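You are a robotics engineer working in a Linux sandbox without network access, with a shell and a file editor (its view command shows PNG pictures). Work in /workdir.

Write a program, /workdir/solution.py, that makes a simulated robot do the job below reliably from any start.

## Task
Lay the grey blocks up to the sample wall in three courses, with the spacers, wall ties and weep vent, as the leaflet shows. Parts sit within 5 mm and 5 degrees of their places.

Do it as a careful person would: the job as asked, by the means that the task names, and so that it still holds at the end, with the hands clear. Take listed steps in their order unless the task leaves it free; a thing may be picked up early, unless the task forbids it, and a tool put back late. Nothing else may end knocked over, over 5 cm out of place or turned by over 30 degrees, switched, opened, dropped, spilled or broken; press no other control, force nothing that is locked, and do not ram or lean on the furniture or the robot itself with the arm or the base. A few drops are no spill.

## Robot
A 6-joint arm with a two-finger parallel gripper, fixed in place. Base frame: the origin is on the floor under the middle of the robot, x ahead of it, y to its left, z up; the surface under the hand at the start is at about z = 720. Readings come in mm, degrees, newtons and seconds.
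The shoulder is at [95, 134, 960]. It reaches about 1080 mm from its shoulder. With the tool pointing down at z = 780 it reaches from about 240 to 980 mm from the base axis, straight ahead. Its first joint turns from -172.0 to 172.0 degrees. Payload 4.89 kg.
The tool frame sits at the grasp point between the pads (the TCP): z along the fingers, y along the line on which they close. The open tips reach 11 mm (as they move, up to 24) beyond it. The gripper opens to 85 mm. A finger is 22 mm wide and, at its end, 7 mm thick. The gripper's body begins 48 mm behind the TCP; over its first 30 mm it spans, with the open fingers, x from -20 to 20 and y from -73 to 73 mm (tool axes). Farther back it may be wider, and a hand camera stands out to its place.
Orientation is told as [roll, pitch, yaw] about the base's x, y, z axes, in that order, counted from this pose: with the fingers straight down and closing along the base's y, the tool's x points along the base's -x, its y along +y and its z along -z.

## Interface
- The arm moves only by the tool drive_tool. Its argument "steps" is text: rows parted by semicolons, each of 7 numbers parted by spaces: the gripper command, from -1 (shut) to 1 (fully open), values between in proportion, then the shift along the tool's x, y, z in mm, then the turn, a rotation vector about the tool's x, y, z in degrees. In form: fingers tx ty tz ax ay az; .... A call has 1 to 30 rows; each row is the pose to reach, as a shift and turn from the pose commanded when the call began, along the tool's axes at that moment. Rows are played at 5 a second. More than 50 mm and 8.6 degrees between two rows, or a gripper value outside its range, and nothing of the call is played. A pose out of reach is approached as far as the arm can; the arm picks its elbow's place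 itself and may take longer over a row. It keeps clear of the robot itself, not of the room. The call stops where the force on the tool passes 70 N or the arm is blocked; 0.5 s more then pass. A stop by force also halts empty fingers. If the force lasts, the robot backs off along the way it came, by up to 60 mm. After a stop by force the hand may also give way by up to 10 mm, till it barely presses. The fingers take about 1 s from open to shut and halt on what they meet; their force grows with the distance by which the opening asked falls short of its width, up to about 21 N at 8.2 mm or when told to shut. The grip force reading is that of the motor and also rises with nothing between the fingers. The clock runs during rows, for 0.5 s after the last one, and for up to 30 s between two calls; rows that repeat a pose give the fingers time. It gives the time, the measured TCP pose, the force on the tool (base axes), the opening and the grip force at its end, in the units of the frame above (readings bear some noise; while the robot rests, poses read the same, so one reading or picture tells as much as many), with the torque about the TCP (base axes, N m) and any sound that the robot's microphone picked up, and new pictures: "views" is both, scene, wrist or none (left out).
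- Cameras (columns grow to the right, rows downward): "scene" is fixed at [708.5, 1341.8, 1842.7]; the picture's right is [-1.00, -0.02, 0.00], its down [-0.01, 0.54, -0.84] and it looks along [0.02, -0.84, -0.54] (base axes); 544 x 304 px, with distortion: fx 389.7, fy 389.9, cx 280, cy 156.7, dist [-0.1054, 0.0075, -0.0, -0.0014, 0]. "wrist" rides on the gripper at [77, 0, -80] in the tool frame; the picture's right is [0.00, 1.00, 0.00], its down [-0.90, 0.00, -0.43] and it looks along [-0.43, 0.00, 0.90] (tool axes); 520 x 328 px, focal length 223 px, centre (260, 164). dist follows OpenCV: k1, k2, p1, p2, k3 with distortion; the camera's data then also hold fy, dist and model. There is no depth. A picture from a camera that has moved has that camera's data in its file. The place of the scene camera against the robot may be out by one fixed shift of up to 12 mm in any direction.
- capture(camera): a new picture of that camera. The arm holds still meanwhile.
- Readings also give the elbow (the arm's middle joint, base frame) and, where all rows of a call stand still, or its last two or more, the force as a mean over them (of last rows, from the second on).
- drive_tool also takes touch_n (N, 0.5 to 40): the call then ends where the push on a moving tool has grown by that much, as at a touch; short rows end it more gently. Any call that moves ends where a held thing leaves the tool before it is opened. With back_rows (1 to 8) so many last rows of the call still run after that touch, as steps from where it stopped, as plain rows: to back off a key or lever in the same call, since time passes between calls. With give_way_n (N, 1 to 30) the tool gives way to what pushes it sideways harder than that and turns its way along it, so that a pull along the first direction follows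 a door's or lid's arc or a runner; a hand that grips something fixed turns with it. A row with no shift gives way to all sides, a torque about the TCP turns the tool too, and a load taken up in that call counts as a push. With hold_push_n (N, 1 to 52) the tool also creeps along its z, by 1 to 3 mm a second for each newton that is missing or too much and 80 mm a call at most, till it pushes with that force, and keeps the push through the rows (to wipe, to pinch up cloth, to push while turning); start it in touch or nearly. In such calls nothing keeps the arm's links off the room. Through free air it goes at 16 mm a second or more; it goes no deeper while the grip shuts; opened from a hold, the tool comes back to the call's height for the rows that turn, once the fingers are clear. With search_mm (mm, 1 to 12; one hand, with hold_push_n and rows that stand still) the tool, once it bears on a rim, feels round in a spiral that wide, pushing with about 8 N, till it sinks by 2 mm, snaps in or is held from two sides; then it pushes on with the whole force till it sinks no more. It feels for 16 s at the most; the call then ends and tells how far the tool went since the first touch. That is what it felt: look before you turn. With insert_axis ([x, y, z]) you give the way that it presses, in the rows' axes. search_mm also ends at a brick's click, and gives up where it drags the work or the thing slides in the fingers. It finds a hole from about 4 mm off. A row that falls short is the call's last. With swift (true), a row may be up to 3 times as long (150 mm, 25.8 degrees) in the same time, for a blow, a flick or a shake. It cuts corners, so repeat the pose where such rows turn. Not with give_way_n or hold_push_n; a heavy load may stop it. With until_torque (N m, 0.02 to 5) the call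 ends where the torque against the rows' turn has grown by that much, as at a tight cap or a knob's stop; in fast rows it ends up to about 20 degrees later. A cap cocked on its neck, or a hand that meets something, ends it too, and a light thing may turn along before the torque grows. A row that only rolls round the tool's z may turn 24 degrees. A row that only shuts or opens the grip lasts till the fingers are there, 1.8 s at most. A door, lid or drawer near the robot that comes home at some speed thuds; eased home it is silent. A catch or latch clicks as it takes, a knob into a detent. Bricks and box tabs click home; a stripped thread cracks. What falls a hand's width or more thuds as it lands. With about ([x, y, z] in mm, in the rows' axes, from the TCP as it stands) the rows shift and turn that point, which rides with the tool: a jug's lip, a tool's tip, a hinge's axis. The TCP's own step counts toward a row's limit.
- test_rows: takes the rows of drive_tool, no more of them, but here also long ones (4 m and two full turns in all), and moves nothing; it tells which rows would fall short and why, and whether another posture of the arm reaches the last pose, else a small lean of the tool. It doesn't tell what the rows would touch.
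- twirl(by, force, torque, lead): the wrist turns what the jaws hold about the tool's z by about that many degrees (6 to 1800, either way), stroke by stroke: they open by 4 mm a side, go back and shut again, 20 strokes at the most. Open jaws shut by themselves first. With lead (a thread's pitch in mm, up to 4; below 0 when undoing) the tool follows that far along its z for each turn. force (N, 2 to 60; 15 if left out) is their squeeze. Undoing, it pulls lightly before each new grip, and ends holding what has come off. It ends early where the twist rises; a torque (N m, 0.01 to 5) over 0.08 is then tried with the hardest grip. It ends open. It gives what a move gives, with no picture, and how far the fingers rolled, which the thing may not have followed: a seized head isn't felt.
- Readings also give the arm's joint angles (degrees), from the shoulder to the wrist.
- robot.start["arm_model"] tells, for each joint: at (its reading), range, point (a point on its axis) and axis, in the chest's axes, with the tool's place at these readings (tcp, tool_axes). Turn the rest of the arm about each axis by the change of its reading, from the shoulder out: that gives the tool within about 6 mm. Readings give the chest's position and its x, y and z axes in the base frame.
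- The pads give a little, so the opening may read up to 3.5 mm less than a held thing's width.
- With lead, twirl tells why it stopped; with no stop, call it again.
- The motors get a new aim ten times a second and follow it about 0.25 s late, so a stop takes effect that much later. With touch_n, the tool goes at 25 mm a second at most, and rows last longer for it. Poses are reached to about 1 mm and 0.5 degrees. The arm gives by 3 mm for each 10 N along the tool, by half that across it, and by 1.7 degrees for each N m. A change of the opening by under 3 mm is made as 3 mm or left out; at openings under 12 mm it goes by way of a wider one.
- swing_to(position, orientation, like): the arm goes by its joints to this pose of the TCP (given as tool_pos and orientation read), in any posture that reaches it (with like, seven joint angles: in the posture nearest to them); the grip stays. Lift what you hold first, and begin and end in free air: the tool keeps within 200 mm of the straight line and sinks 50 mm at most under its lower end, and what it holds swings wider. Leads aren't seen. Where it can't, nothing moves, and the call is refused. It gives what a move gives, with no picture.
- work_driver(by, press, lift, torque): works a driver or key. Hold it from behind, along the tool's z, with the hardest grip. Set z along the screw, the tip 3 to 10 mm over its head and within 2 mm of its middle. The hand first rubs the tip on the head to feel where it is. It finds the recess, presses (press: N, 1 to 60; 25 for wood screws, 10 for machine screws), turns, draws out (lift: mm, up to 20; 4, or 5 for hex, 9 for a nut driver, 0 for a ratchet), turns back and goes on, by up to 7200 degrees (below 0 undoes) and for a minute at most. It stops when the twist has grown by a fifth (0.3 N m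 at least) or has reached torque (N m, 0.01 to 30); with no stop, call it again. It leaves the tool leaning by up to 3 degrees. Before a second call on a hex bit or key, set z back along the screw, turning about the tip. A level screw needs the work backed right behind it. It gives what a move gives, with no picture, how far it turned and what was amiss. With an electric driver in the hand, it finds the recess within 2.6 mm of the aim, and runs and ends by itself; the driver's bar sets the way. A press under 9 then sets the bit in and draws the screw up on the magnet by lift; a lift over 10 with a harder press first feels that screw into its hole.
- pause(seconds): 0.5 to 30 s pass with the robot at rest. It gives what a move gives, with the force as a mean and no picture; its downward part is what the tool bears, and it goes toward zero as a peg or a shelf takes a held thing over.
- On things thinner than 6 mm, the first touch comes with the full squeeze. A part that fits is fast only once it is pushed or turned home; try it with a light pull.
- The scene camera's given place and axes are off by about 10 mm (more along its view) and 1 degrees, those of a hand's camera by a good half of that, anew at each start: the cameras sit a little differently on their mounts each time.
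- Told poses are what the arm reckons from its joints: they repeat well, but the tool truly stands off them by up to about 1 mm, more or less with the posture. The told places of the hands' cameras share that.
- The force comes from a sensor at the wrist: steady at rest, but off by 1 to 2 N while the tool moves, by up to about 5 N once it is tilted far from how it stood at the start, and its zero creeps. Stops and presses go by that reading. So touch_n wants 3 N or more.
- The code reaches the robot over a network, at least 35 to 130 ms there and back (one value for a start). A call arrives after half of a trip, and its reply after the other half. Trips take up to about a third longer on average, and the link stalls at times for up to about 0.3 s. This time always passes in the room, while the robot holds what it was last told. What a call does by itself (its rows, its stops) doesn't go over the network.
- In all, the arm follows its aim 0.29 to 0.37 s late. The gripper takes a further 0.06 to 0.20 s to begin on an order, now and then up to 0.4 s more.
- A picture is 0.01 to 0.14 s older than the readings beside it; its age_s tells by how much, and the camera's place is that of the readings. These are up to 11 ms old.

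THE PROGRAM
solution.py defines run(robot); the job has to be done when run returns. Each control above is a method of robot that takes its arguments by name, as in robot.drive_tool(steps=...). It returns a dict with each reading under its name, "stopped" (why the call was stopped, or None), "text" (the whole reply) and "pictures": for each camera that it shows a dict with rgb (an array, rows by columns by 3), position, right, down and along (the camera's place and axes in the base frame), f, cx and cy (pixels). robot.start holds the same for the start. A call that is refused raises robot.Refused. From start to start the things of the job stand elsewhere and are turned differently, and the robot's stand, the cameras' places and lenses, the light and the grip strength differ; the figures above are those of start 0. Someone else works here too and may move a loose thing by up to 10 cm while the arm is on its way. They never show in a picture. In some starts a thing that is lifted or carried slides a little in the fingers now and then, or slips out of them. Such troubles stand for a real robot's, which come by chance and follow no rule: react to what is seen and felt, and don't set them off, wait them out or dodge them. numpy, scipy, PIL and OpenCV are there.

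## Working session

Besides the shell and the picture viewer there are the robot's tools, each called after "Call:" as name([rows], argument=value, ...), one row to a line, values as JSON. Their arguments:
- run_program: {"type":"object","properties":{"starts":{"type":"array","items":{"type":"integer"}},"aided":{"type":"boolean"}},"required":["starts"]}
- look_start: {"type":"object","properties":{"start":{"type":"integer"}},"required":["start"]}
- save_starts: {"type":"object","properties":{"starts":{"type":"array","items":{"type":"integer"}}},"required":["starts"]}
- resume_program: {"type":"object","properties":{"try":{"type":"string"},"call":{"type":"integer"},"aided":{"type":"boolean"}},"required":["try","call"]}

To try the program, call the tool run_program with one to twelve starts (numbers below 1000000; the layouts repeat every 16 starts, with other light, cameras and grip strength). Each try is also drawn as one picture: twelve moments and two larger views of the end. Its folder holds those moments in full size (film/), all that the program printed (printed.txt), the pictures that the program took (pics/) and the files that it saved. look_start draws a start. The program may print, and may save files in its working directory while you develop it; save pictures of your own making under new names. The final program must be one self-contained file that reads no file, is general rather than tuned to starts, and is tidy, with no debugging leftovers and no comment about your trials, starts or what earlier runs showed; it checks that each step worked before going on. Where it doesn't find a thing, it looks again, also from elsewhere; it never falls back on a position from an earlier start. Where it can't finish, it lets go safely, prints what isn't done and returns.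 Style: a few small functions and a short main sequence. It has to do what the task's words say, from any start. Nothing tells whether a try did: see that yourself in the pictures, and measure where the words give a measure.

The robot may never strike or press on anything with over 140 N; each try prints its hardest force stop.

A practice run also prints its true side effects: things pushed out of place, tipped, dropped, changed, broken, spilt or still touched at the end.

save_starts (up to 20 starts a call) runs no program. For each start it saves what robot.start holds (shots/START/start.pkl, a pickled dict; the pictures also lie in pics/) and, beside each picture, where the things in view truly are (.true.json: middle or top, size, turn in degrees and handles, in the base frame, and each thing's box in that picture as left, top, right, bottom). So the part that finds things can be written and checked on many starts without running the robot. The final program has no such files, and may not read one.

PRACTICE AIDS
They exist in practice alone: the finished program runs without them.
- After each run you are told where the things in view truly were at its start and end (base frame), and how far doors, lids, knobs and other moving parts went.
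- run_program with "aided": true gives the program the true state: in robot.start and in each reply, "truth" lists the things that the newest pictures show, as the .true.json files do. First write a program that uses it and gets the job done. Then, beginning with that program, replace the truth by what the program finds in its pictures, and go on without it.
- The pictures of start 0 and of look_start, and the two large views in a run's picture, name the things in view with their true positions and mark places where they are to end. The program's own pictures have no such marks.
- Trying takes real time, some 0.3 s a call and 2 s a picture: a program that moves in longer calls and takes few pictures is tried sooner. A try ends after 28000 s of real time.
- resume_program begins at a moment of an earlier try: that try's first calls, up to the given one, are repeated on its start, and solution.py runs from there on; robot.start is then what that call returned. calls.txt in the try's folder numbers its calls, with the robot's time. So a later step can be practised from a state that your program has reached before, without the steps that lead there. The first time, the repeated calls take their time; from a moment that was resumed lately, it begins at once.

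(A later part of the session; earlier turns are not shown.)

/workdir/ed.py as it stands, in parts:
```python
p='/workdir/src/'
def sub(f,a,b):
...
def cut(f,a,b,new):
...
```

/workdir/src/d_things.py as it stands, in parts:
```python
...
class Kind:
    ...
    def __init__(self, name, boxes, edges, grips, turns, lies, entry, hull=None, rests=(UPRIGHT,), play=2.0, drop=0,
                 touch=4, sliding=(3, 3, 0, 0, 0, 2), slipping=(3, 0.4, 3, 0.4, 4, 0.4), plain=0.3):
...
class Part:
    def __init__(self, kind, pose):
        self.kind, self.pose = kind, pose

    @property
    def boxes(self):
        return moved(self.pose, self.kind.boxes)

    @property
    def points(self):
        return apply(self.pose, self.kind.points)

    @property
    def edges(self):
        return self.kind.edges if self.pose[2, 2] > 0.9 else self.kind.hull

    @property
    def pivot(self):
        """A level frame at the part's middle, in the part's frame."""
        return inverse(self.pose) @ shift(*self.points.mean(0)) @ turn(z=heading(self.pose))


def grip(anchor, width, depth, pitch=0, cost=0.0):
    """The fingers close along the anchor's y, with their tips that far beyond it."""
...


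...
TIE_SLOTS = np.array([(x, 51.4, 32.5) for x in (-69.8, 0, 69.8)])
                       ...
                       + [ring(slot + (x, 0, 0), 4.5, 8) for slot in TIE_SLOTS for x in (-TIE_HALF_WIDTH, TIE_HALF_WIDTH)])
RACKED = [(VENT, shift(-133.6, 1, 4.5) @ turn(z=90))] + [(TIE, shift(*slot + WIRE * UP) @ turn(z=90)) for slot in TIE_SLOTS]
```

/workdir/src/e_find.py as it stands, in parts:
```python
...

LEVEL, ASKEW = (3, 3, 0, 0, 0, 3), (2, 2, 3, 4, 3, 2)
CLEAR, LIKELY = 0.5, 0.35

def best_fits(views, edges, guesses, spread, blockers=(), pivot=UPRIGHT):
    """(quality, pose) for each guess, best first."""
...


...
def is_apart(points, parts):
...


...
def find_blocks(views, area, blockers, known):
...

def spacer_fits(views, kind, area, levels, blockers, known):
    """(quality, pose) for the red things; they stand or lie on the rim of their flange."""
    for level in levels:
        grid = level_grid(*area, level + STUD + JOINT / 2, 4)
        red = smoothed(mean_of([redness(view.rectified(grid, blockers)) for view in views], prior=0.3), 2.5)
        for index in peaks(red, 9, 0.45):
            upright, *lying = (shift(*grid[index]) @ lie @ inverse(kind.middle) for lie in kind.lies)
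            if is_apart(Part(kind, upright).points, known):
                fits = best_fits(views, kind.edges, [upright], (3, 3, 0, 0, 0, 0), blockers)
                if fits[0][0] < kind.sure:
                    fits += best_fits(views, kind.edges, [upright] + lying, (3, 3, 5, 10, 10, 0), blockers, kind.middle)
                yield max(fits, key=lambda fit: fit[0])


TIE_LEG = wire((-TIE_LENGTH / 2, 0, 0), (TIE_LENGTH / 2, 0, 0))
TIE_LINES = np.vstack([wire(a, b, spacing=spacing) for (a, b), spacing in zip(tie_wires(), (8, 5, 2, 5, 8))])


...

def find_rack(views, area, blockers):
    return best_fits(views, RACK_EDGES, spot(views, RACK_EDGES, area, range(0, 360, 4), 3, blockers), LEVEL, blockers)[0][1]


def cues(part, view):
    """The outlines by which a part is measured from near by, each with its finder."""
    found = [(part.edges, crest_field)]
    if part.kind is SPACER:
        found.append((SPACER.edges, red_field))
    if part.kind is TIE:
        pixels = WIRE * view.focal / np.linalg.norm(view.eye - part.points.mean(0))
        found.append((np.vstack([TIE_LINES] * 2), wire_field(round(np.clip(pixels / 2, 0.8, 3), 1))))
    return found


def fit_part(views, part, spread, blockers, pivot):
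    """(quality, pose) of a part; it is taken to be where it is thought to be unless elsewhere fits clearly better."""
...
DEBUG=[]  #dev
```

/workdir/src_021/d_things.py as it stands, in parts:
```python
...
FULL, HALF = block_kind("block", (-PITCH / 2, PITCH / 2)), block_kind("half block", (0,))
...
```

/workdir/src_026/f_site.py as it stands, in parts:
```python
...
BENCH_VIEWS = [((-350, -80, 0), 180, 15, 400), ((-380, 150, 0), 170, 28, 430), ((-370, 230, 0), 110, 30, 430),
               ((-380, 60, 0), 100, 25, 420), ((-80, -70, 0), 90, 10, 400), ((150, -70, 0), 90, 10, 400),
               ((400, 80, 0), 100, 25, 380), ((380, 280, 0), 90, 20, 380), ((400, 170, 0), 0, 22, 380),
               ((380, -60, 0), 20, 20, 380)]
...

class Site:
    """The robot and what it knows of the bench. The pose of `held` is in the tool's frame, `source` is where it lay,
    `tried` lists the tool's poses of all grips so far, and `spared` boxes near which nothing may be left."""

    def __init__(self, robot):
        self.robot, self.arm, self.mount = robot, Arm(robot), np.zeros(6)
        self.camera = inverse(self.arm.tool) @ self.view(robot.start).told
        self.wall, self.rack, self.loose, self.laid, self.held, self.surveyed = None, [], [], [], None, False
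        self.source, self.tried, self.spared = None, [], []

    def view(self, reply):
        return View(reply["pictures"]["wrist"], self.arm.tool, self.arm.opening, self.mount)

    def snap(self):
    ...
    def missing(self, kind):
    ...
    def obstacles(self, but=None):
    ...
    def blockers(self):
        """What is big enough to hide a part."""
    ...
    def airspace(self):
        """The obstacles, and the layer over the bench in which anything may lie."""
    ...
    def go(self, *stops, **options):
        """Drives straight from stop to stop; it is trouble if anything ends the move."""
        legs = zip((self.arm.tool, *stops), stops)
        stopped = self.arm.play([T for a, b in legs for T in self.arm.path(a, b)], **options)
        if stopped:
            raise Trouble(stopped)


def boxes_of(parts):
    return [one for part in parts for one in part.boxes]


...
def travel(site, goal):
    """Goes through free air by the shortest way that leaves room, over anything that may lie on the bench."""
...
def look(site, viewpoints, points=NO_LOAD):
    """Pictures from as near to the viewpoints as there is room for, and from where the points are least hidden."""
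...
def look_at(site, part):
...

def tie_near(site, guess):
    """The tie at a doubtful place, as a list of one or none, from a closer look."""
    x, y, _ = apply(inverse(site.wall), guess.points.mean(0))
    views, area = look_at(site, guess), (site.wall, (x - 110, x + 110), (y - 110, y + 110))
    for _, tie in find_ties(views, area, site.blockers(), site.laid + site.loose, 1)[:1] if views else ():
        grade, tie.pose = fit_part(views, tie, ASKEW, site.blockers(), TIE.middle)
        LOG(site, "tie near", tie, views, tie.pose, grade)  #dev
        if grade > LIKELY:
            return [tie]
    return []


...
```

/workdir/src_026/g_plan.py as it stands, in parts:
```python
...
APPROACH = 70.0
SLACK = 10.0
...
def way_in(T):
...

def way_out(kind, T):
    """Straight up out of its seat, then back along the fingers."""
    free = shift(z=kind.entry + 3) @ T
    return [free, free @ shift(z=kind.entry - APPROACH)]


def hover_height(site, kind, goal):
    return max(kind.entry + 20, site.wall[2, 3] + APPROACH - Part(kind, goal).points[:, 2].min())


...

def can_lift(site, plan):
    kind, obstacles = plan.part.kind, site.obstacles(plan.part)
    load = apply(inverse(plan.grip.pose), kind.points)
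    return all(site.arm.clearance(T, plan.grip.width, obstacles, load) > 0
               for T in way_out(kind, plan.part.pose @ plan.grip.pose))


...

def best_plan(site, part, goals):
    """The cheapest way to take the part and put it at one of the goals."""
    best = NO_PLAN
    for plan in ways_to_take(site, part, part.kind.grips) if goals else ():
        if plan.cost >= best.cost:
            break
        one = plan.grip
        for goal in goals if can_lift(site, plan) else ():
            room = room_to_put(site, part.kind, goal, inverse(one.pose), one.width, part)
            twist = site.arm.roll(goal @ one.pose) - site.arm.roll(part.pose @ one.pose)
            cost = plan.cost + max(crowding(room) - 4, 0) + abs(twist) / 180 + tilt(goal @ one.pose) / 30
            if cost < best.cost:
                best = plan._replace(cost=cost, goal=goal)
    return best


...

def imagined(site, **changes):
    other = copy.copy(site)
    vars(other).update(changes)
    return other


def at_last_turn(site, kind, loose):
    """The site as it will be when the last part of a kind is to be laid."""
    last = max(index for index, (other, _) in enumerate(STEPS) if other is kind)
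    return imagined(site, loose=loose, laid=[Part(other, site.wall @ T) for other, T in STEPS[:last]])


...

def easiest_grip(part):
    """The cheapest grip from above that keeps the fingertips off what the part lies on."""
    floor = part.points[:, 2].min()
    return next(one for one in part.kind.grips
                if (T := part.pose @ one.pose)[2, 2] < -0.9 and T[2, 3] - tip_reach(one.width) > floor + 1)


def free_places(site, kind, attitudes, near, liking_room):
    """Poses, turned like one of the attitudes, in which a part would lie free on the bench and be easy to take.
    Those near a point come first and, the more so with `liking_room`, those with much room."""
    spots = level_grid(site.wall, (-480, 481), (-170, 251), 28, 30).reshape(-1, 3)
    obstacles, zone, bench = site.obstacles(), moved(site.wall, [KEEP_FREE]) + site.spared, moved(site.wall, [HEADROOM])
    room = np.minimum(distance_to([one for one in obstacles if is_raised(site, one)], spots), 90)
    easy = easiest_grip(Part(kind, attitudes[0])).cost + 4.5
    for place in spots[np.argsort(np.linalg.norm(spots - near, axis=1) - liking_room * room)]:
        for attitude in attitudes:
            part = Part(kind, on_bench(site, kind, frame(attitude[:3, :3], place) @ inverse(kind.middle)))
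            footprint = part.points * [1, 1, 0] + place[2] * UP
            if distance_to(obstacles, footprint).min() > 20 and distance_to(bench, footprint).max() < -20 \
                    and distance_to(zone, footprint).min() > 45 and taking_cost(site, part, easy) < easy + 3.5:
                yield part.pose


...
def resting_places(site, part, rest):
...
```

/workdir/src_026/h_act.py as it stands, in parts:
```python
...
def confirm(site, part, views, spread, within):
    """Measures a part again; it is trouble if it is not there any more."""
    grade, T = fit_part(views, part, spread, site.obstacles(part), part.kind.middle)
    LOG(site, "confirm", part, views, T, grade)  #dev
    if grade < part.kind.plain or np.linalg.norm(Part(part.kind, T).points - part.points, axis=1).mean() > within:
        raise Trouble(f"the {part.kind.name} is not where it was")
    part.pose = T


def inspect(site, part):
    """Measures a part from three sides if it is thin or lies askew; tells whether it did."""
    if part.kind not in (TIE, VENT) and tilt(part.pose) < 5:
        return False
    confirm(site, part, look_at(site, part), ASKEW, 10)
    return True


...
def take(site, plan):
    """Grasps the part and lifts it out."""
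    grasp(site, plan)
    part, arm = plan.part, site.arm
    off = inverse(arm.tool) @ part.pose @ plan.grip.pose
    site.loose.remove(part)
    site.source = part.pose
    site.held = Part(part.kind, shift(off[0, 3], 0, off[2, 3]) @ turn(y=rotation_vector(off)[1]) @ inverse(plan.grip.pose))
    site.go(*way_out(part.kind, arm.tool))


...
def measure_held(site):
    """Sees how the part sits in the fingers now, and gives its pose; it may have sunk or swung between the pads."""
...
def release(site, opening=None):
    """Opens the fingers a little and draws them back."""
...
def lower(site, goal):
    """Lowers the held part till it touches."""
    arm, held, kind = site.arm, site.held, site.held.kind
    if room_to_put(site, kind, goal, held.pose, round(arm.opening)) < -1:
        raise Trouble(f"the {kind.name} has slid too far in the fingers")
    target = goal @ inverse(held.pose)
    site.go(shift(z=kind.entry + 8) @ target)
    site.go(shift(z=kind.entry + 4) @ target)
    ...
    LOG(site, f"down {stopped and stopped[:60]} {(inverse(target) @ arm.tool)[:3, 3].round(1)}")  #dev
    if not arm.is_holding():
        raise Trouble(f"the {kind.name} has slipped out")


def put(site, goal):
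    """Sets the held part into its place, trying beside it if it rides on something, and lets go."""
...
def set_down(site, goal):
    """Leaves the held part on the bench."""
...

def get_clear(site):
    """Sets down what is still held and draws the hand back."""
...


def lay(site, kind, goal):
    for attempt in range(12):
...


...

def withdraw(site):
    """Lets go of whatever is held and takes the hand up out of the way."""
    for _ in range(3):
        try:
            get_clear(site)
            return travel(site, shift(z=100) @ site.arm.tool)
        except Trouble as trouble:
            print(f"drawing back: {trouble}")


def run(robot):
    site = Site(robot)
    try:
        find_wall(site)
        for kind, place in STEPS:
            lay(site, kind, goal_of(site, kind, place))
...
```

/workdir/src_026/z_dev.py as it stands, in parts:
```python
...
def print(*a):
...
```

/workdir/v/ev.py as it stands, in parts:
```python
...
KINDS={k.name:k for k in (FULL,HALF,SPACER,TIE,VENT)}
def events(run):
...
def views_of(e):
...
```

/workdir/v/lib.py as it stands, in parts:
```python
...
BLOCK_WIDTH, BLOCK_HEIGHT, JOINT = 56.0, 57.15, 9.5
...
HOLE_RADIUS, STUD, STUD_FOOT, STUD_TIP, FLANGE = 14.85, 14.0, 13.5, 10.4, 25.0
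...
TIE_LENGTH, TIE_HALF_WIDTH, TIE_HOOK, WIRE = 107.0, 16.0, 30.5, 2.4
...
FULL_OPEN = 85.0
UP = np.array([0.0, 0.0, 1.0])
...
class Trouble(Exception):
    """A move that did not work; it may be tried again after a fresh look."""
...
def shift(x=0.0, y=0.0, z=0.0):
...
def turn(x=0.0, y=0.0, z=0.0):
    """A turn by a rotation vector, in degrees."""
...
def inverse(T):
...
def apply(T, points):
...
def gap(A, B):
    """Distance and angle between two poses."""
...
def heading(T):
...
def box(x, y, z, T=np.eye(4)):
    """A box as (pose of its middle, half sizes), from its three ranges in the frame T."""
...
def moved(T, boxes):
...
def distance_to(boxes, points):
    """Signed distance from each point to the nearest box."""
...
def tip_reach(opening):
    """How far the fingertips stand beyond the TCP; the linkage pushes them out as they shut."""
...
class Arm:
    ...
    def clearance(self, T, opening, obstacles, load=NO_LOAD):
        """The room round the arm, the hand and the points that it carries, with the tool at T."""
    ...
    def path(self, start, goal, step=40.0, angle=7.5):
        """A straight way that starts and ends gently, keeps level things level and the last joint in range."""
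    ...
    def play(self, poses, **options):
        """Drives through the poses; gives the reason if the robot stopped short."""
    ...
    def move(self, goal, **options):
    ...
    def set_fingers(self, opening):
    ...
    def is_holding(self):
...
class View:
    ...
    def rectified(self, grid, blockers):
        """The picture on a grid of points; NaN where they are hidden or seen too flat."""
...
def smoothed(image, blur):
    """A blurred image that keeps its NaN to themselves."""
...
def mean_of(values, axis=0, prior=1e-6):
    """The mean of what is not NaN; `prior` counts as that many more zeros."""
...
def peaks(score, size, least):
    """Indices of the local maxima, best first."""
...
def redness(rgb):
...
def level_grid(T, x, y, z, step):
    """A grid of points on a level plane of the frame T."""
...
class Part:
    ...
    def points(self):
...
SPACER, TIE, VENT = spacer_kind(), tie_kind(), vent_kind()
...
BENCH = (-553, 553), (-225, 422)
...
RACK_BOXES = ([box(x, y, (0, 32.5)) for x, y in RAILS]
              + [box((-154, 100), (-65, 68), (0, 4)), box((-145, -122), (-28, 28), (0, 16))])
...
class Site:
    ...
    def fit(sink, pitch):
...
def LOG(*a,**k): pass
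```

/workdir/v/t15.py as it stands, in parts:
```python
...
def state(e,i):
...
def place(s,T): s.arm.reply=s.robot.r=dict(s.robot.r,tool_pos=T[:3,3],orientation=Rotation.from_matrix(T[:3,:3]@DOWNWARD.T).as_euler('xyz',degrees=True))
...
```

```bash
cd /workdir && python3 - <<'EOF'
from ed import *
cut('e_find.py','def spacer_fits','TIE_LEG = ','''def spacer_fits(views, kind, area, levels, blockers, known):
    """(quality, pose) for the red things; they stand, or lie on the rim of their flange."""
    for level in levels:
        grid = level_grid(*area, level + STUD + JOINT / 2, 4)
        red = smoothed(mean_of([redness(view.rectified(grid, blockers)) for view in views], prior=0.3), 2.5)
        for index in peaks(red, 9, 0.45):
            guesses = [shift(*grid[index]) @ lie @ inverse(kind.middle) for lie in kind.lies]
            if is_apart(Part(kind, guesses[0]).points, known):
                fits = best_fits(views, kind.edges, guesses[:1], (3, 3, 0, 0, 0, 0), blockers)
                if fits[0][0] < SURE:
                    fits += best_fits(views, kind.edges, guesses, (3, 3, 5, 10, 10, 0), blockers, kind.middle)
                grade, T = max(fits, key=lambda fit: fit[0])
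                known = known + [Part(kind, T)] * int(grade > SURE)
                yield grade, T


''')
sub('e_find.py','CLEAR, LIKELY = 0.5, 0.35','CLEAR, SURE, LIKELY, FAINT = 0.5, 0.42, 0.35, 0.25')
sub('e_find.py','def find_rack','''FITS = {SPACER: spacer_fits, FULL: slab_fits, HALF: slab_fits, VENT: slab_fits, TIE: tie_fits}


def find_rack''')
sub('f_site.py','''`source` is where it lay,
    `tried` lists''','''`lost` is the last part
    that left the fingers by itself, `tried` lists''')
sub('f_site.py',"self.source, self.tried, self.spared = None, [], []","self.lost, self.tried, self.spared = None, [], []")
sub('f_site.py','''def boxes_of(''','''def imagined(site, **changes):
    other = copy.copy(site)
    vars(other).update(changes)
    return other


def boxes_of(''')
cut('g_plan.py','def imagined','def at_last_turn','')
cut('f_site.py','def tie_near',None,'''def could_lie(site, part):
    """Whether a part is over the bench, on something and not inside anything."""
    return (distance_to([box(*BENCH, (-12, 300), site.wall)], part.points).mean() < -8
            and -13 < distance_to(site.obstacles(), part.points).min() < 10
            and is_apart(part.points, site.laid + site.loose))


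def ranked(site, kind, fits, least):
    """(quality, part) for the fits that are good enough and possible, best first and one for each place."""
    found = []
    for grade, T in sorted(fits, key=lambda fit: -fit[0]):
        part = Part(kind, T)
        if grade > least and could_lie(site, part) and is_apart(part.points, [other for _, other in found]):
            found.append((grade, part))
    return found


def candidates(site, kind, views, area, levels):
    return ranked(site, kind, FITS[kind](views, kind, area, levels, site.blockers(), site.laid + site.loose), FAINT)


def examine(site, guess):
    """The parts of its kind that a closer look shows at or near a guess, however they lie; best first."""
    views, (x, y, _) = look_at(site, guess), apply(inverse(site.wall), guess.points.mean(0))
    if not views:
        return []
    site = imagined(site, loose=[part for part in site.loose if part is not guess])
    area = site.wall, (x - 170, x + 170), (y - 170, y + 170)
    others = [part for _, part in candidates(site, guess.kind, views, area, range(0, 150, 20))[:3]]
    (grade, T), *fits = (fit_part(views, part, ASKEW, site.blockers(), part.pivot) for part in [guess] + others)
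    found = ranked(site, guess.kind, [(grade + 0.03, T)] + fits, guess.kind.plain + 0.07)
    LOG(site, f"examine {np.round([grade] + [g for g, _ in fits], 2)}", guess, views, found[0][1].pose if found else T, found[0][0] if found else grade)  #dev
    return [nearest_reading(part, guess) for _, part in found]


def nearest_reading(part, guess):
    """A vent looks the same from both ends; it is taken to have turned as little as it can."""
    halves = [turn(*180 * axis) for axis in np.eye(3)] if part.kind is VENT else []
    readings = [part.pose @ VENT.middle @ half @ inverse(VENT.middle) for half in halves] + [part.pose]
    return Part(part.kind, min(readings, key=lambda T: gap(T, guess.pose)[1]))


def admit(site, parts):
    for part in parts:
        if site.missing(part.kind) and is_apart(part.points, site.loose):
            site.loose.append(part)


def gather(site, kind, views, area):
    """Finds the parts of a kind that are still missing, with a closer look where one fell or is seen faintly."""
    fits = candidates(site, kind, views, area, (0, 20))
    admit(site, [part for grade, part in fits if grade > SURE and kind in (SPACER, TIE)])
    doubtful = [part for _, part in fits if part not in site.loose][:3]
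    for guess in [site.lost] * bool(site.lost and site.lost.kind is kind) + doubtful:
        if site.missing(kind) and (guess is site.lost or could_lie(site, guess)):
            admit(site, examine(site, guess))


def survey(site, swing=0):
    """Finds the rack and all loose parts anew; `swing` turns the bearings for another look."""
    site.arm.asked = FULL_OPEN
    views = look(site, [(target, bearing + swing, *rest) for target, bearing, *rest in BENCH_VIEWS])
    area, before, site.loose, site.rack = (site.wall, (-590, 590), (-260, 440)), site.loose, [], []
    rack = find_rack(views, area, site.blockers())
    site.loose = find_blocks(views, area, site.blockers(), site.laid)
    site.rack = moved(rack, RACK_BOXES)
    for part in [Part(kind, rack @ T) for kind, T in RACKED] + [part for part in before if part.kind is not SPACER]:
        if site.missing(part.kind):
            grade, T = fit_part(views, part, STILL, site.blockers(), part.pivot)
            DEBUG.append((part.kind.name, round(float(grade), 2)))  #dev
            admit(site, [Part(part.kind, T)] * int(grade > LIKELY))
    for kind in FITS:
        if site.missing(kind):
            gather(site, kind, views, area)
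    site.surveyed = True
    LOG(site, "survey", views=views)  #dev
''')
sub('e_find.py','LEVEL, ASKEW = (3, 3, 0, 0, 0, 3), (2, 2, 3, 4, 3, 2)','LEVEL, ASKEW, STILL = (3, 3, 0, 0, 0, 3), (2, 2, 3, 4, 4, 2), (1, 1, 0.5, 0.5, 0.5, 1)')
EOF
./build.sh dev && cd v && cat > t31.py <<'EOF'
from t15 import *
import lib
lib.LOG=lambda *a,**k:None
def fmt(s,p): L=inverse(s.wall)@p.pose; return f"{p.kind.name[0]}{apply(inverse(s.wall),p.points.mean(0)).round().astype(int).tolist()}t{np.degrees(np.arccos(L[2,2])):.0f}"
def resurvey(run,e,memory=()):
    i=int(run.split('start')[-1])%16; s=state(e,i if i!=12 else 0); old=s.loose; s.loose=list(memory); V=views_of(e); t=time.time()
    lib.look=lambda *a:V; ex=[]; lib.examine=lambda site,g:(ex.append(fmt(site,g)),[])[1]; DEBUG.clear(); G={}
    def cand(site,kind,*a): r=C(site,kind,*a); G[kind.name]=[round(float(g),2) for g,_ in r[:9]]; return r
    lib.candidates=cand
    survey(s)
    near=lambda p,L:any(q.kind is p.kind and abs(q.points.mean(0)-p.points.mean(0)).max()<3 for q in L)
    print(run,e['n'],f'{time.time()-t:.0f}s',DEBUG,G,'\n    lost',[fmt(s,p) for p in old if not near(p,s.loose)],'new',[fmt(s,p) for p in s.loose if not near(p,old)],'examine',ex,flush=True)
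    return s
C=lib.candidates
if __name__=='__main__':
  for a in sys.argv[1:]:
    run,_,n=a.partition(':'); resurvey(run,[e for e in events(run) if e['tag']=='survey' and (not n or e['n']==int(n))][0])
EOF
(OMP_NUM_THREADS=1 python3 t31.py 021_start{49,52,55,57,59,61,62,63} > o1.txt 2>&1 &); OMP_NUM_THREADS=1 python3 t31.py 026_start{48,50,51,58} 026_start48:357 026_start51:111 026_start51:492 021_start50:708; sleep 20; cat o1.txt
```

```text
1541 ../solution.py
026_start48 44 32s [('vent', 0.36), ('tie', -0.05), ('tie', -0.06), ('tie', -0.04)] {'spacer': [0.63, 0.6, 0.59, 0.58, 0.58, 0.57, 0.56, 0.52], 'tie': [0.56, 0.47, 0.36, 0.28, 0.26, 0.25]} 
    lost ['t[241, 137, 15]t14'] new [] examine ['t[241, 138, 15]t15', 't[-38, -46, 35]t73', 't[-56, -32, 22]t107']
026_start50 38 30s [('vent', 0.44), ('tie', -0.07), ('tie', -0.06), ('tie', -0.01)] {'spacer': [0.66, 0.64, 0.64, 0.63, 0.61, 0.6, 0.6, 0.6], 'tie': [0.5, 0.48, 0.43, 0.38, 0.33, 0.32, 0.26, 0.25]} 
    lost [] new [] examine []
026_start51 38 31s [('vent', 0.43), ('tie', -0.07), ('tie', 0.53), ('tie', 0.49)] {'spacer': [0.62, 0.61, 0.59, 0.58, 0.57, 0.57, 0.57, 0.56], 'tie': [0.54, 0.37, 0.3, 0.27, 0.26]} 
    lost [] new [] examine []
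026_start58 42 27s [('vent', 0.4), ('tie', -0.06), ('tie', 0.59), ('tie', -0.04)] {'spacer': [0.65, 0.63, 0.63, 0.62, 0.62, 0.62, 0.61, 0.6], 'tie': [0.46, 0.36, 0.35, 0.3, 0.3, 0.28]} 
    lost ['t[539, 181, 20]t91'] new [] examine ['t[532, 186, 43]t49', 't[539, 181, 20]t90', 't[453, 48, 19]t88']
026_start48 357 33s [('tie', -0.05), ('tie', -0.05), ('tie', -0.03)] {'spacer': [0.57, 0.56, 0.54, 0.54], 'half block': [0.49], 'tie': [0.31, 0.28, 0.27]} 
    lost [] new [] examine ['h[251, 167, 38]t91', 't[39, 70, 21]t7', 't[447, 407, 15]t53', 't[34, 59, 18]t8']
026_start51 111 28s [('vent', 0.38), ('tie', -0.06), ('tie', 0.54), ('tie', 0.54)] {'spacer': [0.61, 0.6, 0.6, 0.6, 0.57, 0.56, 0.55, 0.53], 'tie': [0.57, 0.4, 0.37, 0.36, 0.33, 0.28]} 
    lost ['t[496, 100, 27]t2'] new ['t[495, 107, 30]t0'] examine []
026_start51 492 26s [('tie', -0.07), ('tie', -0.07), ('tie', -0.04)] {'tie': [0.51, 0.51, 0.5, 0.48, 0.37, 0.3, 0.27, 0.27, 0.27]} 
    lost ['t[-7, -177, 32]t95'] new ['t[20, -174, 54]t95'] examine []
021_start50 708 28s [('tie', -0.07), ('tie', -0.06), ('tie', -0.04)] {'tie': [0.38, 0.37, 0.31, 0.29, 0.28, 0.26, 0.26]} 
    lost ['t[387, 188, 10]t176'] new [] examine ['t[387, 188, 8]t179', 't[372, 156, 15]t98', 't[390, 149, 40]t52']
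021_start49 38 30s [('vent', 0.43), ('tie', -0.0), ('tie', 0.0), ('tie', 0.59)] {'spacer': [0.62, 0.62, 0.62, 0.61, 0.6, 0.59, 0.57, 0.54], 'tie': [0.56, 0.45, 0.39, 0.32, 0.25]} 
    lost [] new [] examine []
021_start52 38 30s [('vent', 0.41), ('tie', 0.56), ('tie', 0.55), ('tie', -0.02)] {'spacer': [0.64, 0.61, 0.6, 0.59, 0.59, 0.58, 0.56, 0.55], 'tie': [0.46, 0.31, 0.3, 0.29, 0.26]} 
    lost [] new [] examine []
021_start55 38 43s [('vent', 0.34), ('tie', -0.0), ('tie', 0.02), ('tie', 0.46)] {'spacer': [0.59, 0.58, 0.58, 0.57, 0.57, 0.56, 0.55, 0.54], 'vent': [0.34, 0.33, 0.31, 0.3, 0.27, 0.26], 'tie': [0.55, 0.52, 0.33, 0.32, 0.27, 0.27, 0.26]} 
    lost ['v[289, 99, 34]t0'] new [] examine ['v[-47, -73, 12]t80', 'v[-160, -4, 1]t86', 'v[-430, 23, 45]t25']
021_start57 38 25s [('vent', 0.44), ('tie', -0.07), ('tie', 0.59), ('tie', 0.55)] {'spacer': [0.62, 0.61, 0.61, 0.61, 0.6, 0.6, 0.6, 0.56], 'tie': [0.55, 0.26, 0.25]} 
    lost [] new [] examine []
021_start59 38 28s [('vent', 0.46), ('tie', -0.07), ('tie', -0.0), ('tie', 0.57)] {'spacer': [0.65, 0.64, 0.64, 0.63, 0.62, 0.61, 0.6, 0.59], 'tie': [0.54, 0.53, 0.47, 0.38, 0.33, 0.33, 0.29]} 
    lost [] new [] examine []
021_start61 38 27s [('vent', 0.41), ('tie', 0.52), ('tie', 0.56), ('tie', -0.03)] {'spacer': [0.61, 0.59, 0.59, 0.59, 0.56, 0.56, 0.56, 0.53], 'tie': [0.51, 0.38, 0.28, 0.27, 0.26]} 
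    lost ['t[564, 372, 43]t94'] new ['t[355, 107, 31]t0'] examine []
021_start62 38 32s [('vent', 0.43), ('tie', 0.01), ('tie', 0.0), ('tie', 0.56)] {'spacer': [0.63, 0.62, 0.6, 0.6, 0.6, 0.59, 0.59, 0.56], 'tie': [0.55, 0.54, 0.34, 0.34, 0.27, 0.26, 0.26, 0.26]} 
    lost [] new [] examine []
```

```bash
cd /workdir && python3 - <<'EOF'
from ed import *
cut('f_site.py','class Site:','    def __init__(self, robot):','''class Site:
    """The robot and what it knows of the bench. The pose of `held` is in the tool's frame, `left` tells for each kind
    where one was last left or lost, `tried` lists the tool's poses of all grips so far, and `spared` boxes near which
    nothing may be put."""

''')
sub('f_site.py',"self.lost, self.tried, self.spared = None, [], []","self.left, self.tried, self.spared = {}, [], []")
sub('f_site.py',"""        legs = zip((self.arm.tool, *stops), stops)
        stopped = self.arm.play([T for a, b in legs for T in self.arm.path(a, b)], **options)""",
"""        legs, step = zip((self.arm.tool, *stops), stops), 28 if self.held else 40
        stopped = self.arm.play([T for a, b in legs for T in self.arm.path(a, b, step)], **options)""")
cut('f_site.py','def could_lie',None,'''def could_lie(site, part):
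    """Whether a part is over the bench, on something, not inside anything and not one that is known already."""
    known = site.laid + site.loose
    return (distance_to([box(*BENCH, (-12, 300), site.wall)], part.points).mean() < -8
            and -13 < distance_to(site.obstacles(), part.points).min() < 10 and is_apart(part.points, known)
            and all(np.linalg.norm(part.middle - other.middle) > 42 for other in known if other.kind is part.kind))


def ranked(site, kind, fits, least):
    """(quality, part) for the fits that are good enough and possible, best first."""
    found = []
    for grade, T in sorted(fits, key=lambda fit: -fit[0]):
        if grade > least and could_lie(imagined(site, loose=site.loose + [part for _, part in found]), Part(kind, T)):
            found.append((grade, Part(kind, T)))
    return found


def candidates(site, kind, views, area, levels):
    return ranked(site, kind, FITS[kind](views, kind, area, levels, site.blockers(), site.laid + site.loose), FAINT)


def nearest_reading(site, part):
    """The vent looks the same from both ends; it is taken to have turned as little as it can."""
    if part.kind is VENT:
        readings = [part.pose @ VENT.middle @ turn(*half) @ inverse(VENT.middle) for half in 180 * np.eye(4, 3)]
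        part.pose = min(readings, key=lambda T: gap(T, site.left[VENT])[1])
    return part


def examine(site, guess):
    """The parts of its kind that a closer look shows at or near a guess, however they lie; best first."""
    views, (x, y, _) = look_at(site, guess), apply(inverse(site.wall), guess.middle)
    if not views:
        return []
    site = imagined(site, loose=[part for part in site.loose if part is not guess])
    area = site.wall, (x - 170, x + 170), (y - 170, y + 170)
    others = [part for _, part in candidates(site, guess.kind, views, area, range(0, 150, 20))[:3]]
    (grade, T), *fits = (fit_part(views, part, ASKEW, site.blockers(), part.pivot) for part in [guess] + others)
    found = ranked(site, guess.kind, [(grade + 0.03, T)] + fits, guess.kind.plain + 0.07)
    LOG(site, f"examine {np.round([grade] + [g for g, _ in fits], 2).tolist()}", guess, views, found[0][1].pose if found else T, found[0][0] if found else grade)  #dev
    return [nearest_reading(site, part) for _, part in found]


def admit(site, parts):
    for part in parts:
        if site.missing(part.kind) and could_lie(site, part):
            site.loose.append(part)


def gather(site, kind, views, area):
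    """Finds the parts of a kind that are still missing, with a closer look where one was left or is seen faintly."""
    fits = candidates(site, kind, views, area, (0, 20))
    admit(site, [part for grade, part in fits if grade > SURE and kind in (SPACER, TIE)])
    if site.missing(kind) and kind in site.left:
        admit(site, examine(site, Part(kind, site.left[kind])))
    for _, guess in [fit for fit in fits if could_lie(site, fit[1])][:3]:
        if site.missing(kind):
            admit(site, examine(site, guess))


def survey(site, swing=0):
    """Finds the rack and all loose parts anew; `swing` turns the bearings for another look."""
    site.arm.asked = FULL_OPEN
    views = look(site, [(target, bearing + swing, *rest) for target, bearing, *rest in BENCH_VIEWS])
    area, site.loose, site.rack = (site.wall, (-590, 590), (-260, 440)), [], []
    rack = find_rack(views, area, site.blockers())
    site.loose, site.rack = find_blocks(views, area, site.blockers(), site.laid), moved(rack, RACK_BOXES)
    site.left.setdefault(VENT, rack @ RACKED[0].pose)
    for slot in RACKED:
        grade, T = fit_part(views, Part(slot.kind, rack @ slot.pose), STILL, site.blockers(), slot.pivot)
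        DEBUG.append((slot.kind.name, round(float(grade), 2)))  #dev
        admit(site, [Part(slot.kind, T)] if grade > slot.kind.plain else [])
    for kind in FITS:
        if site.missing(kind):
            gather(site, kind, views, area)
    site.surveyed = True
    LOG(site, "survey", views=views)  #dev
''')
sub('d_things.py','RACKED = [(VENT, shift(-133.6, 1, 4.5) @ turn(z=90))] + [(TIE, shift(*slot + WIRE * UP) @ turn(z=90)) for slot in TIE_SLOTS]',
'''RACKED = ([Part(VENT, shift(-133.6, 1, 4.5) @ turn(z=90))]
          + [Part(TIE, shift(*slot + WIRE * UP) @ turn(z=90)) for slot in TIE_SLOTS])''')
sub('d_things.py','''    @property
    def edges(self):''','''    @property
    def middle(self):
        return (self.pose @ self.kind.middle)[:3, 3]

    @property
    def edges(self):''')
sub('d_things.py','shift(*self.points.mean(0)) @ turn(z=heading(self.pose))','shift(*self.middle) @ turn(z=heading(self.pose))')
import re
for f in ('e_find.py','f_site.py','g_plan.py'):
    s=open('/workdir/src/'+f).read(); open('/workdir/src/'+f,'w').write(s.replace('part.points.mean(0)','part.middle'))
# ---- plan
cut('g_plan.py','def way_out','def hover_height','')
cut('g_plan.py','def can_lift','def best_plan','''def ways_out(site, plan):
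    """The ways to lift a part that leave room: straight up, or out of its seat and then back along the fingers."""
    kind, T, obstacles = plan.part.kind, plan.part.pose @ plan.grip.pose, site.obstacles(plan.part)
    free, load = shift(z=kind.entry + 3) @ T, apply(inverse(plan.grip.pose), kind.points)
    for way in UP, -T[:3, 2]:
        poses = [shift(*share * (APPROACH - kind.entry) * way) @ free for share in (0, 0.5, 1)]
        if all(site.arm.clearance(pose, plan.grip.width, obstacles, load) > 0 for pose in poses):
            yield poses[::2]


def can_lift(site, plan):
    return any(ways_out(site, plan))


def room_to_put(site, kind, goal, hold, width, but=None):
    """The room for the hand where it leaves a part that it holds like that."""
    T, obstacles = shift(z=kind.drop) @ goal @ inverse(hold), site.obstacles(but)
    poses = way_in(T) + [shift(z=hover_height(site, kind, goal)) @ T]
    return min(site.arm.clearance(T, width, obstacles), *(site.arm.clearance(pose, width + SLACK, obstacles) for pose in poses))


''')
cut('g_plan.py','def easiest_grip','def free_places','''def least_cost(part):
    """The cost of the cheapest grip from above that keeps the fingertips off what the part lies on."""
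    floor = part.points[:, 2].min()
    return next((one.cost for one in part.kind.grips
                 if (T := part.pose @ one.pose)[2, 2] < -0.85 and T[2, 3] - tip_reach(one.width) > floor + 1), 20)


''')
sub('g_plan.py','easy = easiest_grip(Part(kind, attitudes[0])).cost + 4.5','easy = least_cost(Part(kind, attitudes[0])) + 4.5')
# ---- act
sub('h_act.py','site.obstacles(part), part.kind.middle)\n    LOG(site, "confirm"','site.obstacles(part), part.pivot)\n    LOG(site, "confirm"')
sub('h_act.py','''    confirm(site, part, look_at(site, part), ASKEW, 10)
    return True''','''    found = examine(site, part)
    if not found:
        raise Trouble(f"the {part.kind.name} is not where it was")
    part.pose = found[0].pose
    return True''')
sub('h_act.py','''    site.loose.remove(part)
    site.source = part.pose
''','''    way = next(ways_out(site, plan), [shift(z=APPROACH) @ arm.tool])
    site.loose.remove(part)
''')
sub('h_act.py','site.go(*way_out(part.kind, arm.tool))','site.go(*way)')
sub('h_act.py','''    if room_to_put(site, kind, goal, held.pose, round(arm.opening)) < -1:''','''    width = round(arm.opening)
    if room_to_put(site, kind, goal, held.pose, width) < -1:''')
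sub('h_act.py','''    if not arm.is_holding():
        raise Trouble(f"the {kind.name} has slipped out")''','''    if not arm.is_holding() or abs(arm.opening - width) > 5:
        raise Trouble(f"the {kind.name} has slipped")''')
sub('h_act.py','''    site.loose.append(part)
    site.surveyed = abs(goal[2, 1]) < 0.1''','''    site.loose.append(part)
    site.left[part.kind] = goal
    site.surveyed = abs(goal[2, 1]) < 0.1''')
cut('h_act.py','def get_clear','def lay(','''def put_away(site):
    """Sets the held part on a free place, if need be just as it hangs."""
    held, arm = site.held, site.arm
    arm.move(shift(z=held.kind.entry + 12) @ arm.tool)
    rests = *held.kind.rests, inverse(site.wall) @ measure_held(site)
    for goal in itertools.chain(*(resting_places(site, held, rest) for rest in rests)):
        if room_to_put(site, held.kind, goal, held.pose, round(arm.opening)) > 1:
            return set_down(site, goal)
    raise Trouble(f"there is no free place for the {held.kind.name}")


def get_clear(site):
    """Sets down what is still held and draws the hand back."""
    if site.held:
        site.left[site.held.kind] = site.arm.tool @ site.held.pose
        if site.arm.is_holding():
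            return put_away(site)
    site.held = None
    if site.arm.clearance(site.arm.tool, round(site.arm.opening), site.airspace()) < 10:
        release(site)


''')
cut('h_act.py','def withdraw','def run(','''def withdraw(site):
    """Lets go of whatever is held and takes the hand up out of the way."""
    for _ in range(3):
        try:
            get_clear(site)
            return travel(site, shift(z=100) @ site.arm.tool)
        except Trouble as trouble:
            print(f"drawing back: {trouble}")
            if site.held:
                site.arm.move(shift(z=-300) @ site.arm.tool, touch_n=site.held.kind.touch)
                site.held = None
                site.arm.set_fingers(site.arm.opening + SLACK)


''')
EOF
./build.sh dev && cd v && cat > t32.py <<'EOF'
from t15 import *
import lib
def fmt(s,p): L=inverse(s.wall)@p.pose; return f"{apply(inverse(s.wall),p.middle).round().astype(int).tolist()}{Rotation.from_matrix(L[:3,:3]).as_euler('xyz',degrees=True).round().astype(int).tolist()}"
lib.LOG=lambda site,tag,*a,**k:print(tag,end=' ')
for a in sys.argv[1:]:
    run,_,ns=a.partition(':'); i=int(run.split('start')[-1])%16
    for e in events(run):
        if e['part'] and (e['tag']=='confirm' or e['tag'].startswith('examine')) and len(e['views'])>1 and (not ns or str(e['n']) in ns.split(',')):
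            s=state(e,i if i!=12 else 0); V=views_of(e); lib.look_at=lambda *a:V; g=Part(KINDS[e['part'][0]],e['part'][1]); s.left[VENT]=g.pose; t=time.time()
            print(run,e['n'],g.kind.name,fmt(s,Part(g.kind,e['T'])),end=' '); F=examine(s,g); print([fmt(s,p) for p in F],f'{time.time()-t:.0f}s',flush=True)
EOF
(OMP_NUM_THREADS=1 python3 t32.py 026_start{48,50,58} 021_start55 > o1.txt 2>&1 &); OMP_NUM_THREADS=1 python3 t32.py 026_start51; sleep 30; cat o1.txt
```

```text
1566 ../solution.py
026_start51 135 vent [290, 101, 35][0, 0, 90] examine [0.59, 0.59, 0.27, 0.36] ['[290, 101, 35][0, 0, 90]'] 5s
026_start51 227 tie [425, 107, 30][0, 0, 90] examine [0.61, 0.62, 0.4, 0.31] ['[425, 107, 30][0, 0, 90]', '[298, 236, 76][-130, 6, 162]'] 10s
026_start51 250 tie [319, 288, 14][0, -15, 179] examine [0.49, 0.49, 0.27] ['[319, 288, 14][0, -15, 179]'] 9s
026_start51 394 tie [495, 100, 31][1, 0, -90] examine [0.55, 0.61, 0.4, 0.34] ['[495, 107, 30][0, 0, 90]', '[419, 155, 21][51, -1, -1]', '[470, 152, 46][-69, 0, 0]'] 10s
026_start51 498 tie [-6, -178, 31][87, -15, -175] examine [0.36, 0.47, 0.32, 0.31] ['[-3, -177, 18][88, -1, -176]'] 10s
026_start51 526 tie [-9, -178, 26][88, -9, -175] examine [0.35, 0.46, 0.3, 0.27] ['[-3, -177, 19][88, -1, -176]'] 10s
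026_start51 554 tie [-4, -178, 28][88, -9, -175] examine [0.37, 0.47, 0.29, 0.27] ['[-3, -177, 19][88, -1, -176]'] 10s
026_start51 582 tie [-14, -179, 37][86, 25, -178] examine [0.27, 0.47, 0.29, 0.25] ['[-3, -177, 18][88, -1, -176]'] 9s
026_start51 608 tie [-9, -178, 25][87, -8, -176] examine [0.37, 0.47, 0.29, 0.27] ['[-3, -177, 19][88, -1, -176]'] 9s
026_start51 636 tie [-6, -178, 37][85, -8, -176] examine [0.32, 0.47, 0.3, 0.3] ['[-3, -177, 19][88, -1, -176]'] 10s
026_start51 664 tie [-5, -177, 30][84, 2, -177] examine [0.32, 0.45, 0.31, 0.27] ['[-3, -177, 18][88, -1, -176]'] 10s
026_start51 692 tie [-3, -177, 18][88, -2, -176] examine [0.46, 0.46, 0.31, 0.26] ['[-3, -177, 18][88, -1, -176]'] 10s
026_start48 111 vent [290, 99, 35][0, 0, 90] examine [0.48, 0.48, 0.29, 0.28] ['[290, 99, 35][0, 0, 90]'] 5s
026_start48 202 tie [244, -21, 15][-1, -14, 84] examine [0.57, 0.57, 0.27, 0.23] ['[244, -21, 15][-1, -14, 84]'] 11s
026_start48 225 tie [432, 280, 15][0, -15, 151] examine [0.52, 0.52] ['[432, 280, 15][0, -15, 151]'] 8s
026_start50 44 tie [214, 39, 23][0, -2, 24] examine [0.47, 0.47, 0.26, 0.28] ['[214, 39, 23][0, -2, 24]'] 10s
026_start50 129 vent [290, 100, 35][0, 0, 90] examine [0.58, 0.58, 0.3, 0.24] ['[290, 100, 35][0, 0, 90]'] 5s
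026_start50 221 tie [-150, -170, 14][0, -14, 0] examine [0.58, 0.58, 0.31] ['[-150, -170, 14][0, -14, 0]'] 9s
026_start50 244 tie [390, 192, 15][6, -14, 173] examine [0.52, 0.52, 0.3] ['[390, 192, 15][6, -14, 173]'] 9s
026_start50 386 tie [506, 175, 26][8, -22, -111] examine [0.47, 0.47, 0.34] ['[506, 175, 26][8, -22, -111]', '[389, 157, 15][92, 0, -180]'] 8s
026_start58 48 tie [195, 60, 18][-1, -9, -13] examine [0.44, 0.44, 0.44] ['[195, 60, 18][-1, -9, -13]', '[379, 71, 81][-67, 1, 89]'] 8s
026_start58 103 vent [290, 101, 35][0, 0, 90] examine [0.56, 0.56, 0.32, 0.34] ['[290, 101, 35][1, 0, 90]'] 5s
026_start58 194 tie [425, 108, 31][0, 0, 90] examine [0.64, 0.63] ['[425, 108, 31][0, 0, 90]'] 6s
026_start58 217 tie [-150, -140, 14][0, -14, 0] examine [0.56, 0.56, 0.3] ['[-150, -140, 14][0, -14, 0]'] 9s
026_start58 357 tie [540, 182, 20][90, 0, 82] examine [0.33, 0.33] ['[540, 182, 20][90, 0, 82]'] 6s
026_start58 398 tie [34, -139, 20][89, 0, 89] examine [0.57, 0.57, 0.36, 0.3] ['[34, -139, 20][89, 0, 89]', '[-53, -38, 24][121, 1, 1]'] 10s
026_start58 431 tie [-51, -136, 19][90, 0, 60] examine [0.53, 0.53, 0.32] ['[-51, -136, 19][90, 0, 60]'] 9s
021_start55 100 vent [290, 99, 35][0, 0, 90] examine [0.54, 0.53, 0.42, 0.26] ['[290, 99, 35][0, 0, 90]', '[178, 143, 4][-90, -1, 180]'] 5s
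021_start55 191 tie [495, 104, 30][-1, 0, 90] examine [0.65, 0.64] ['[495, 104, 30][0, 0, 90]'] 7s
021_start55 214 tie [341, 106, 30][1, 0, -103] examine [0.61, 0.6] ['[341, 106, 30][1, 0, -103]'] 7s
```

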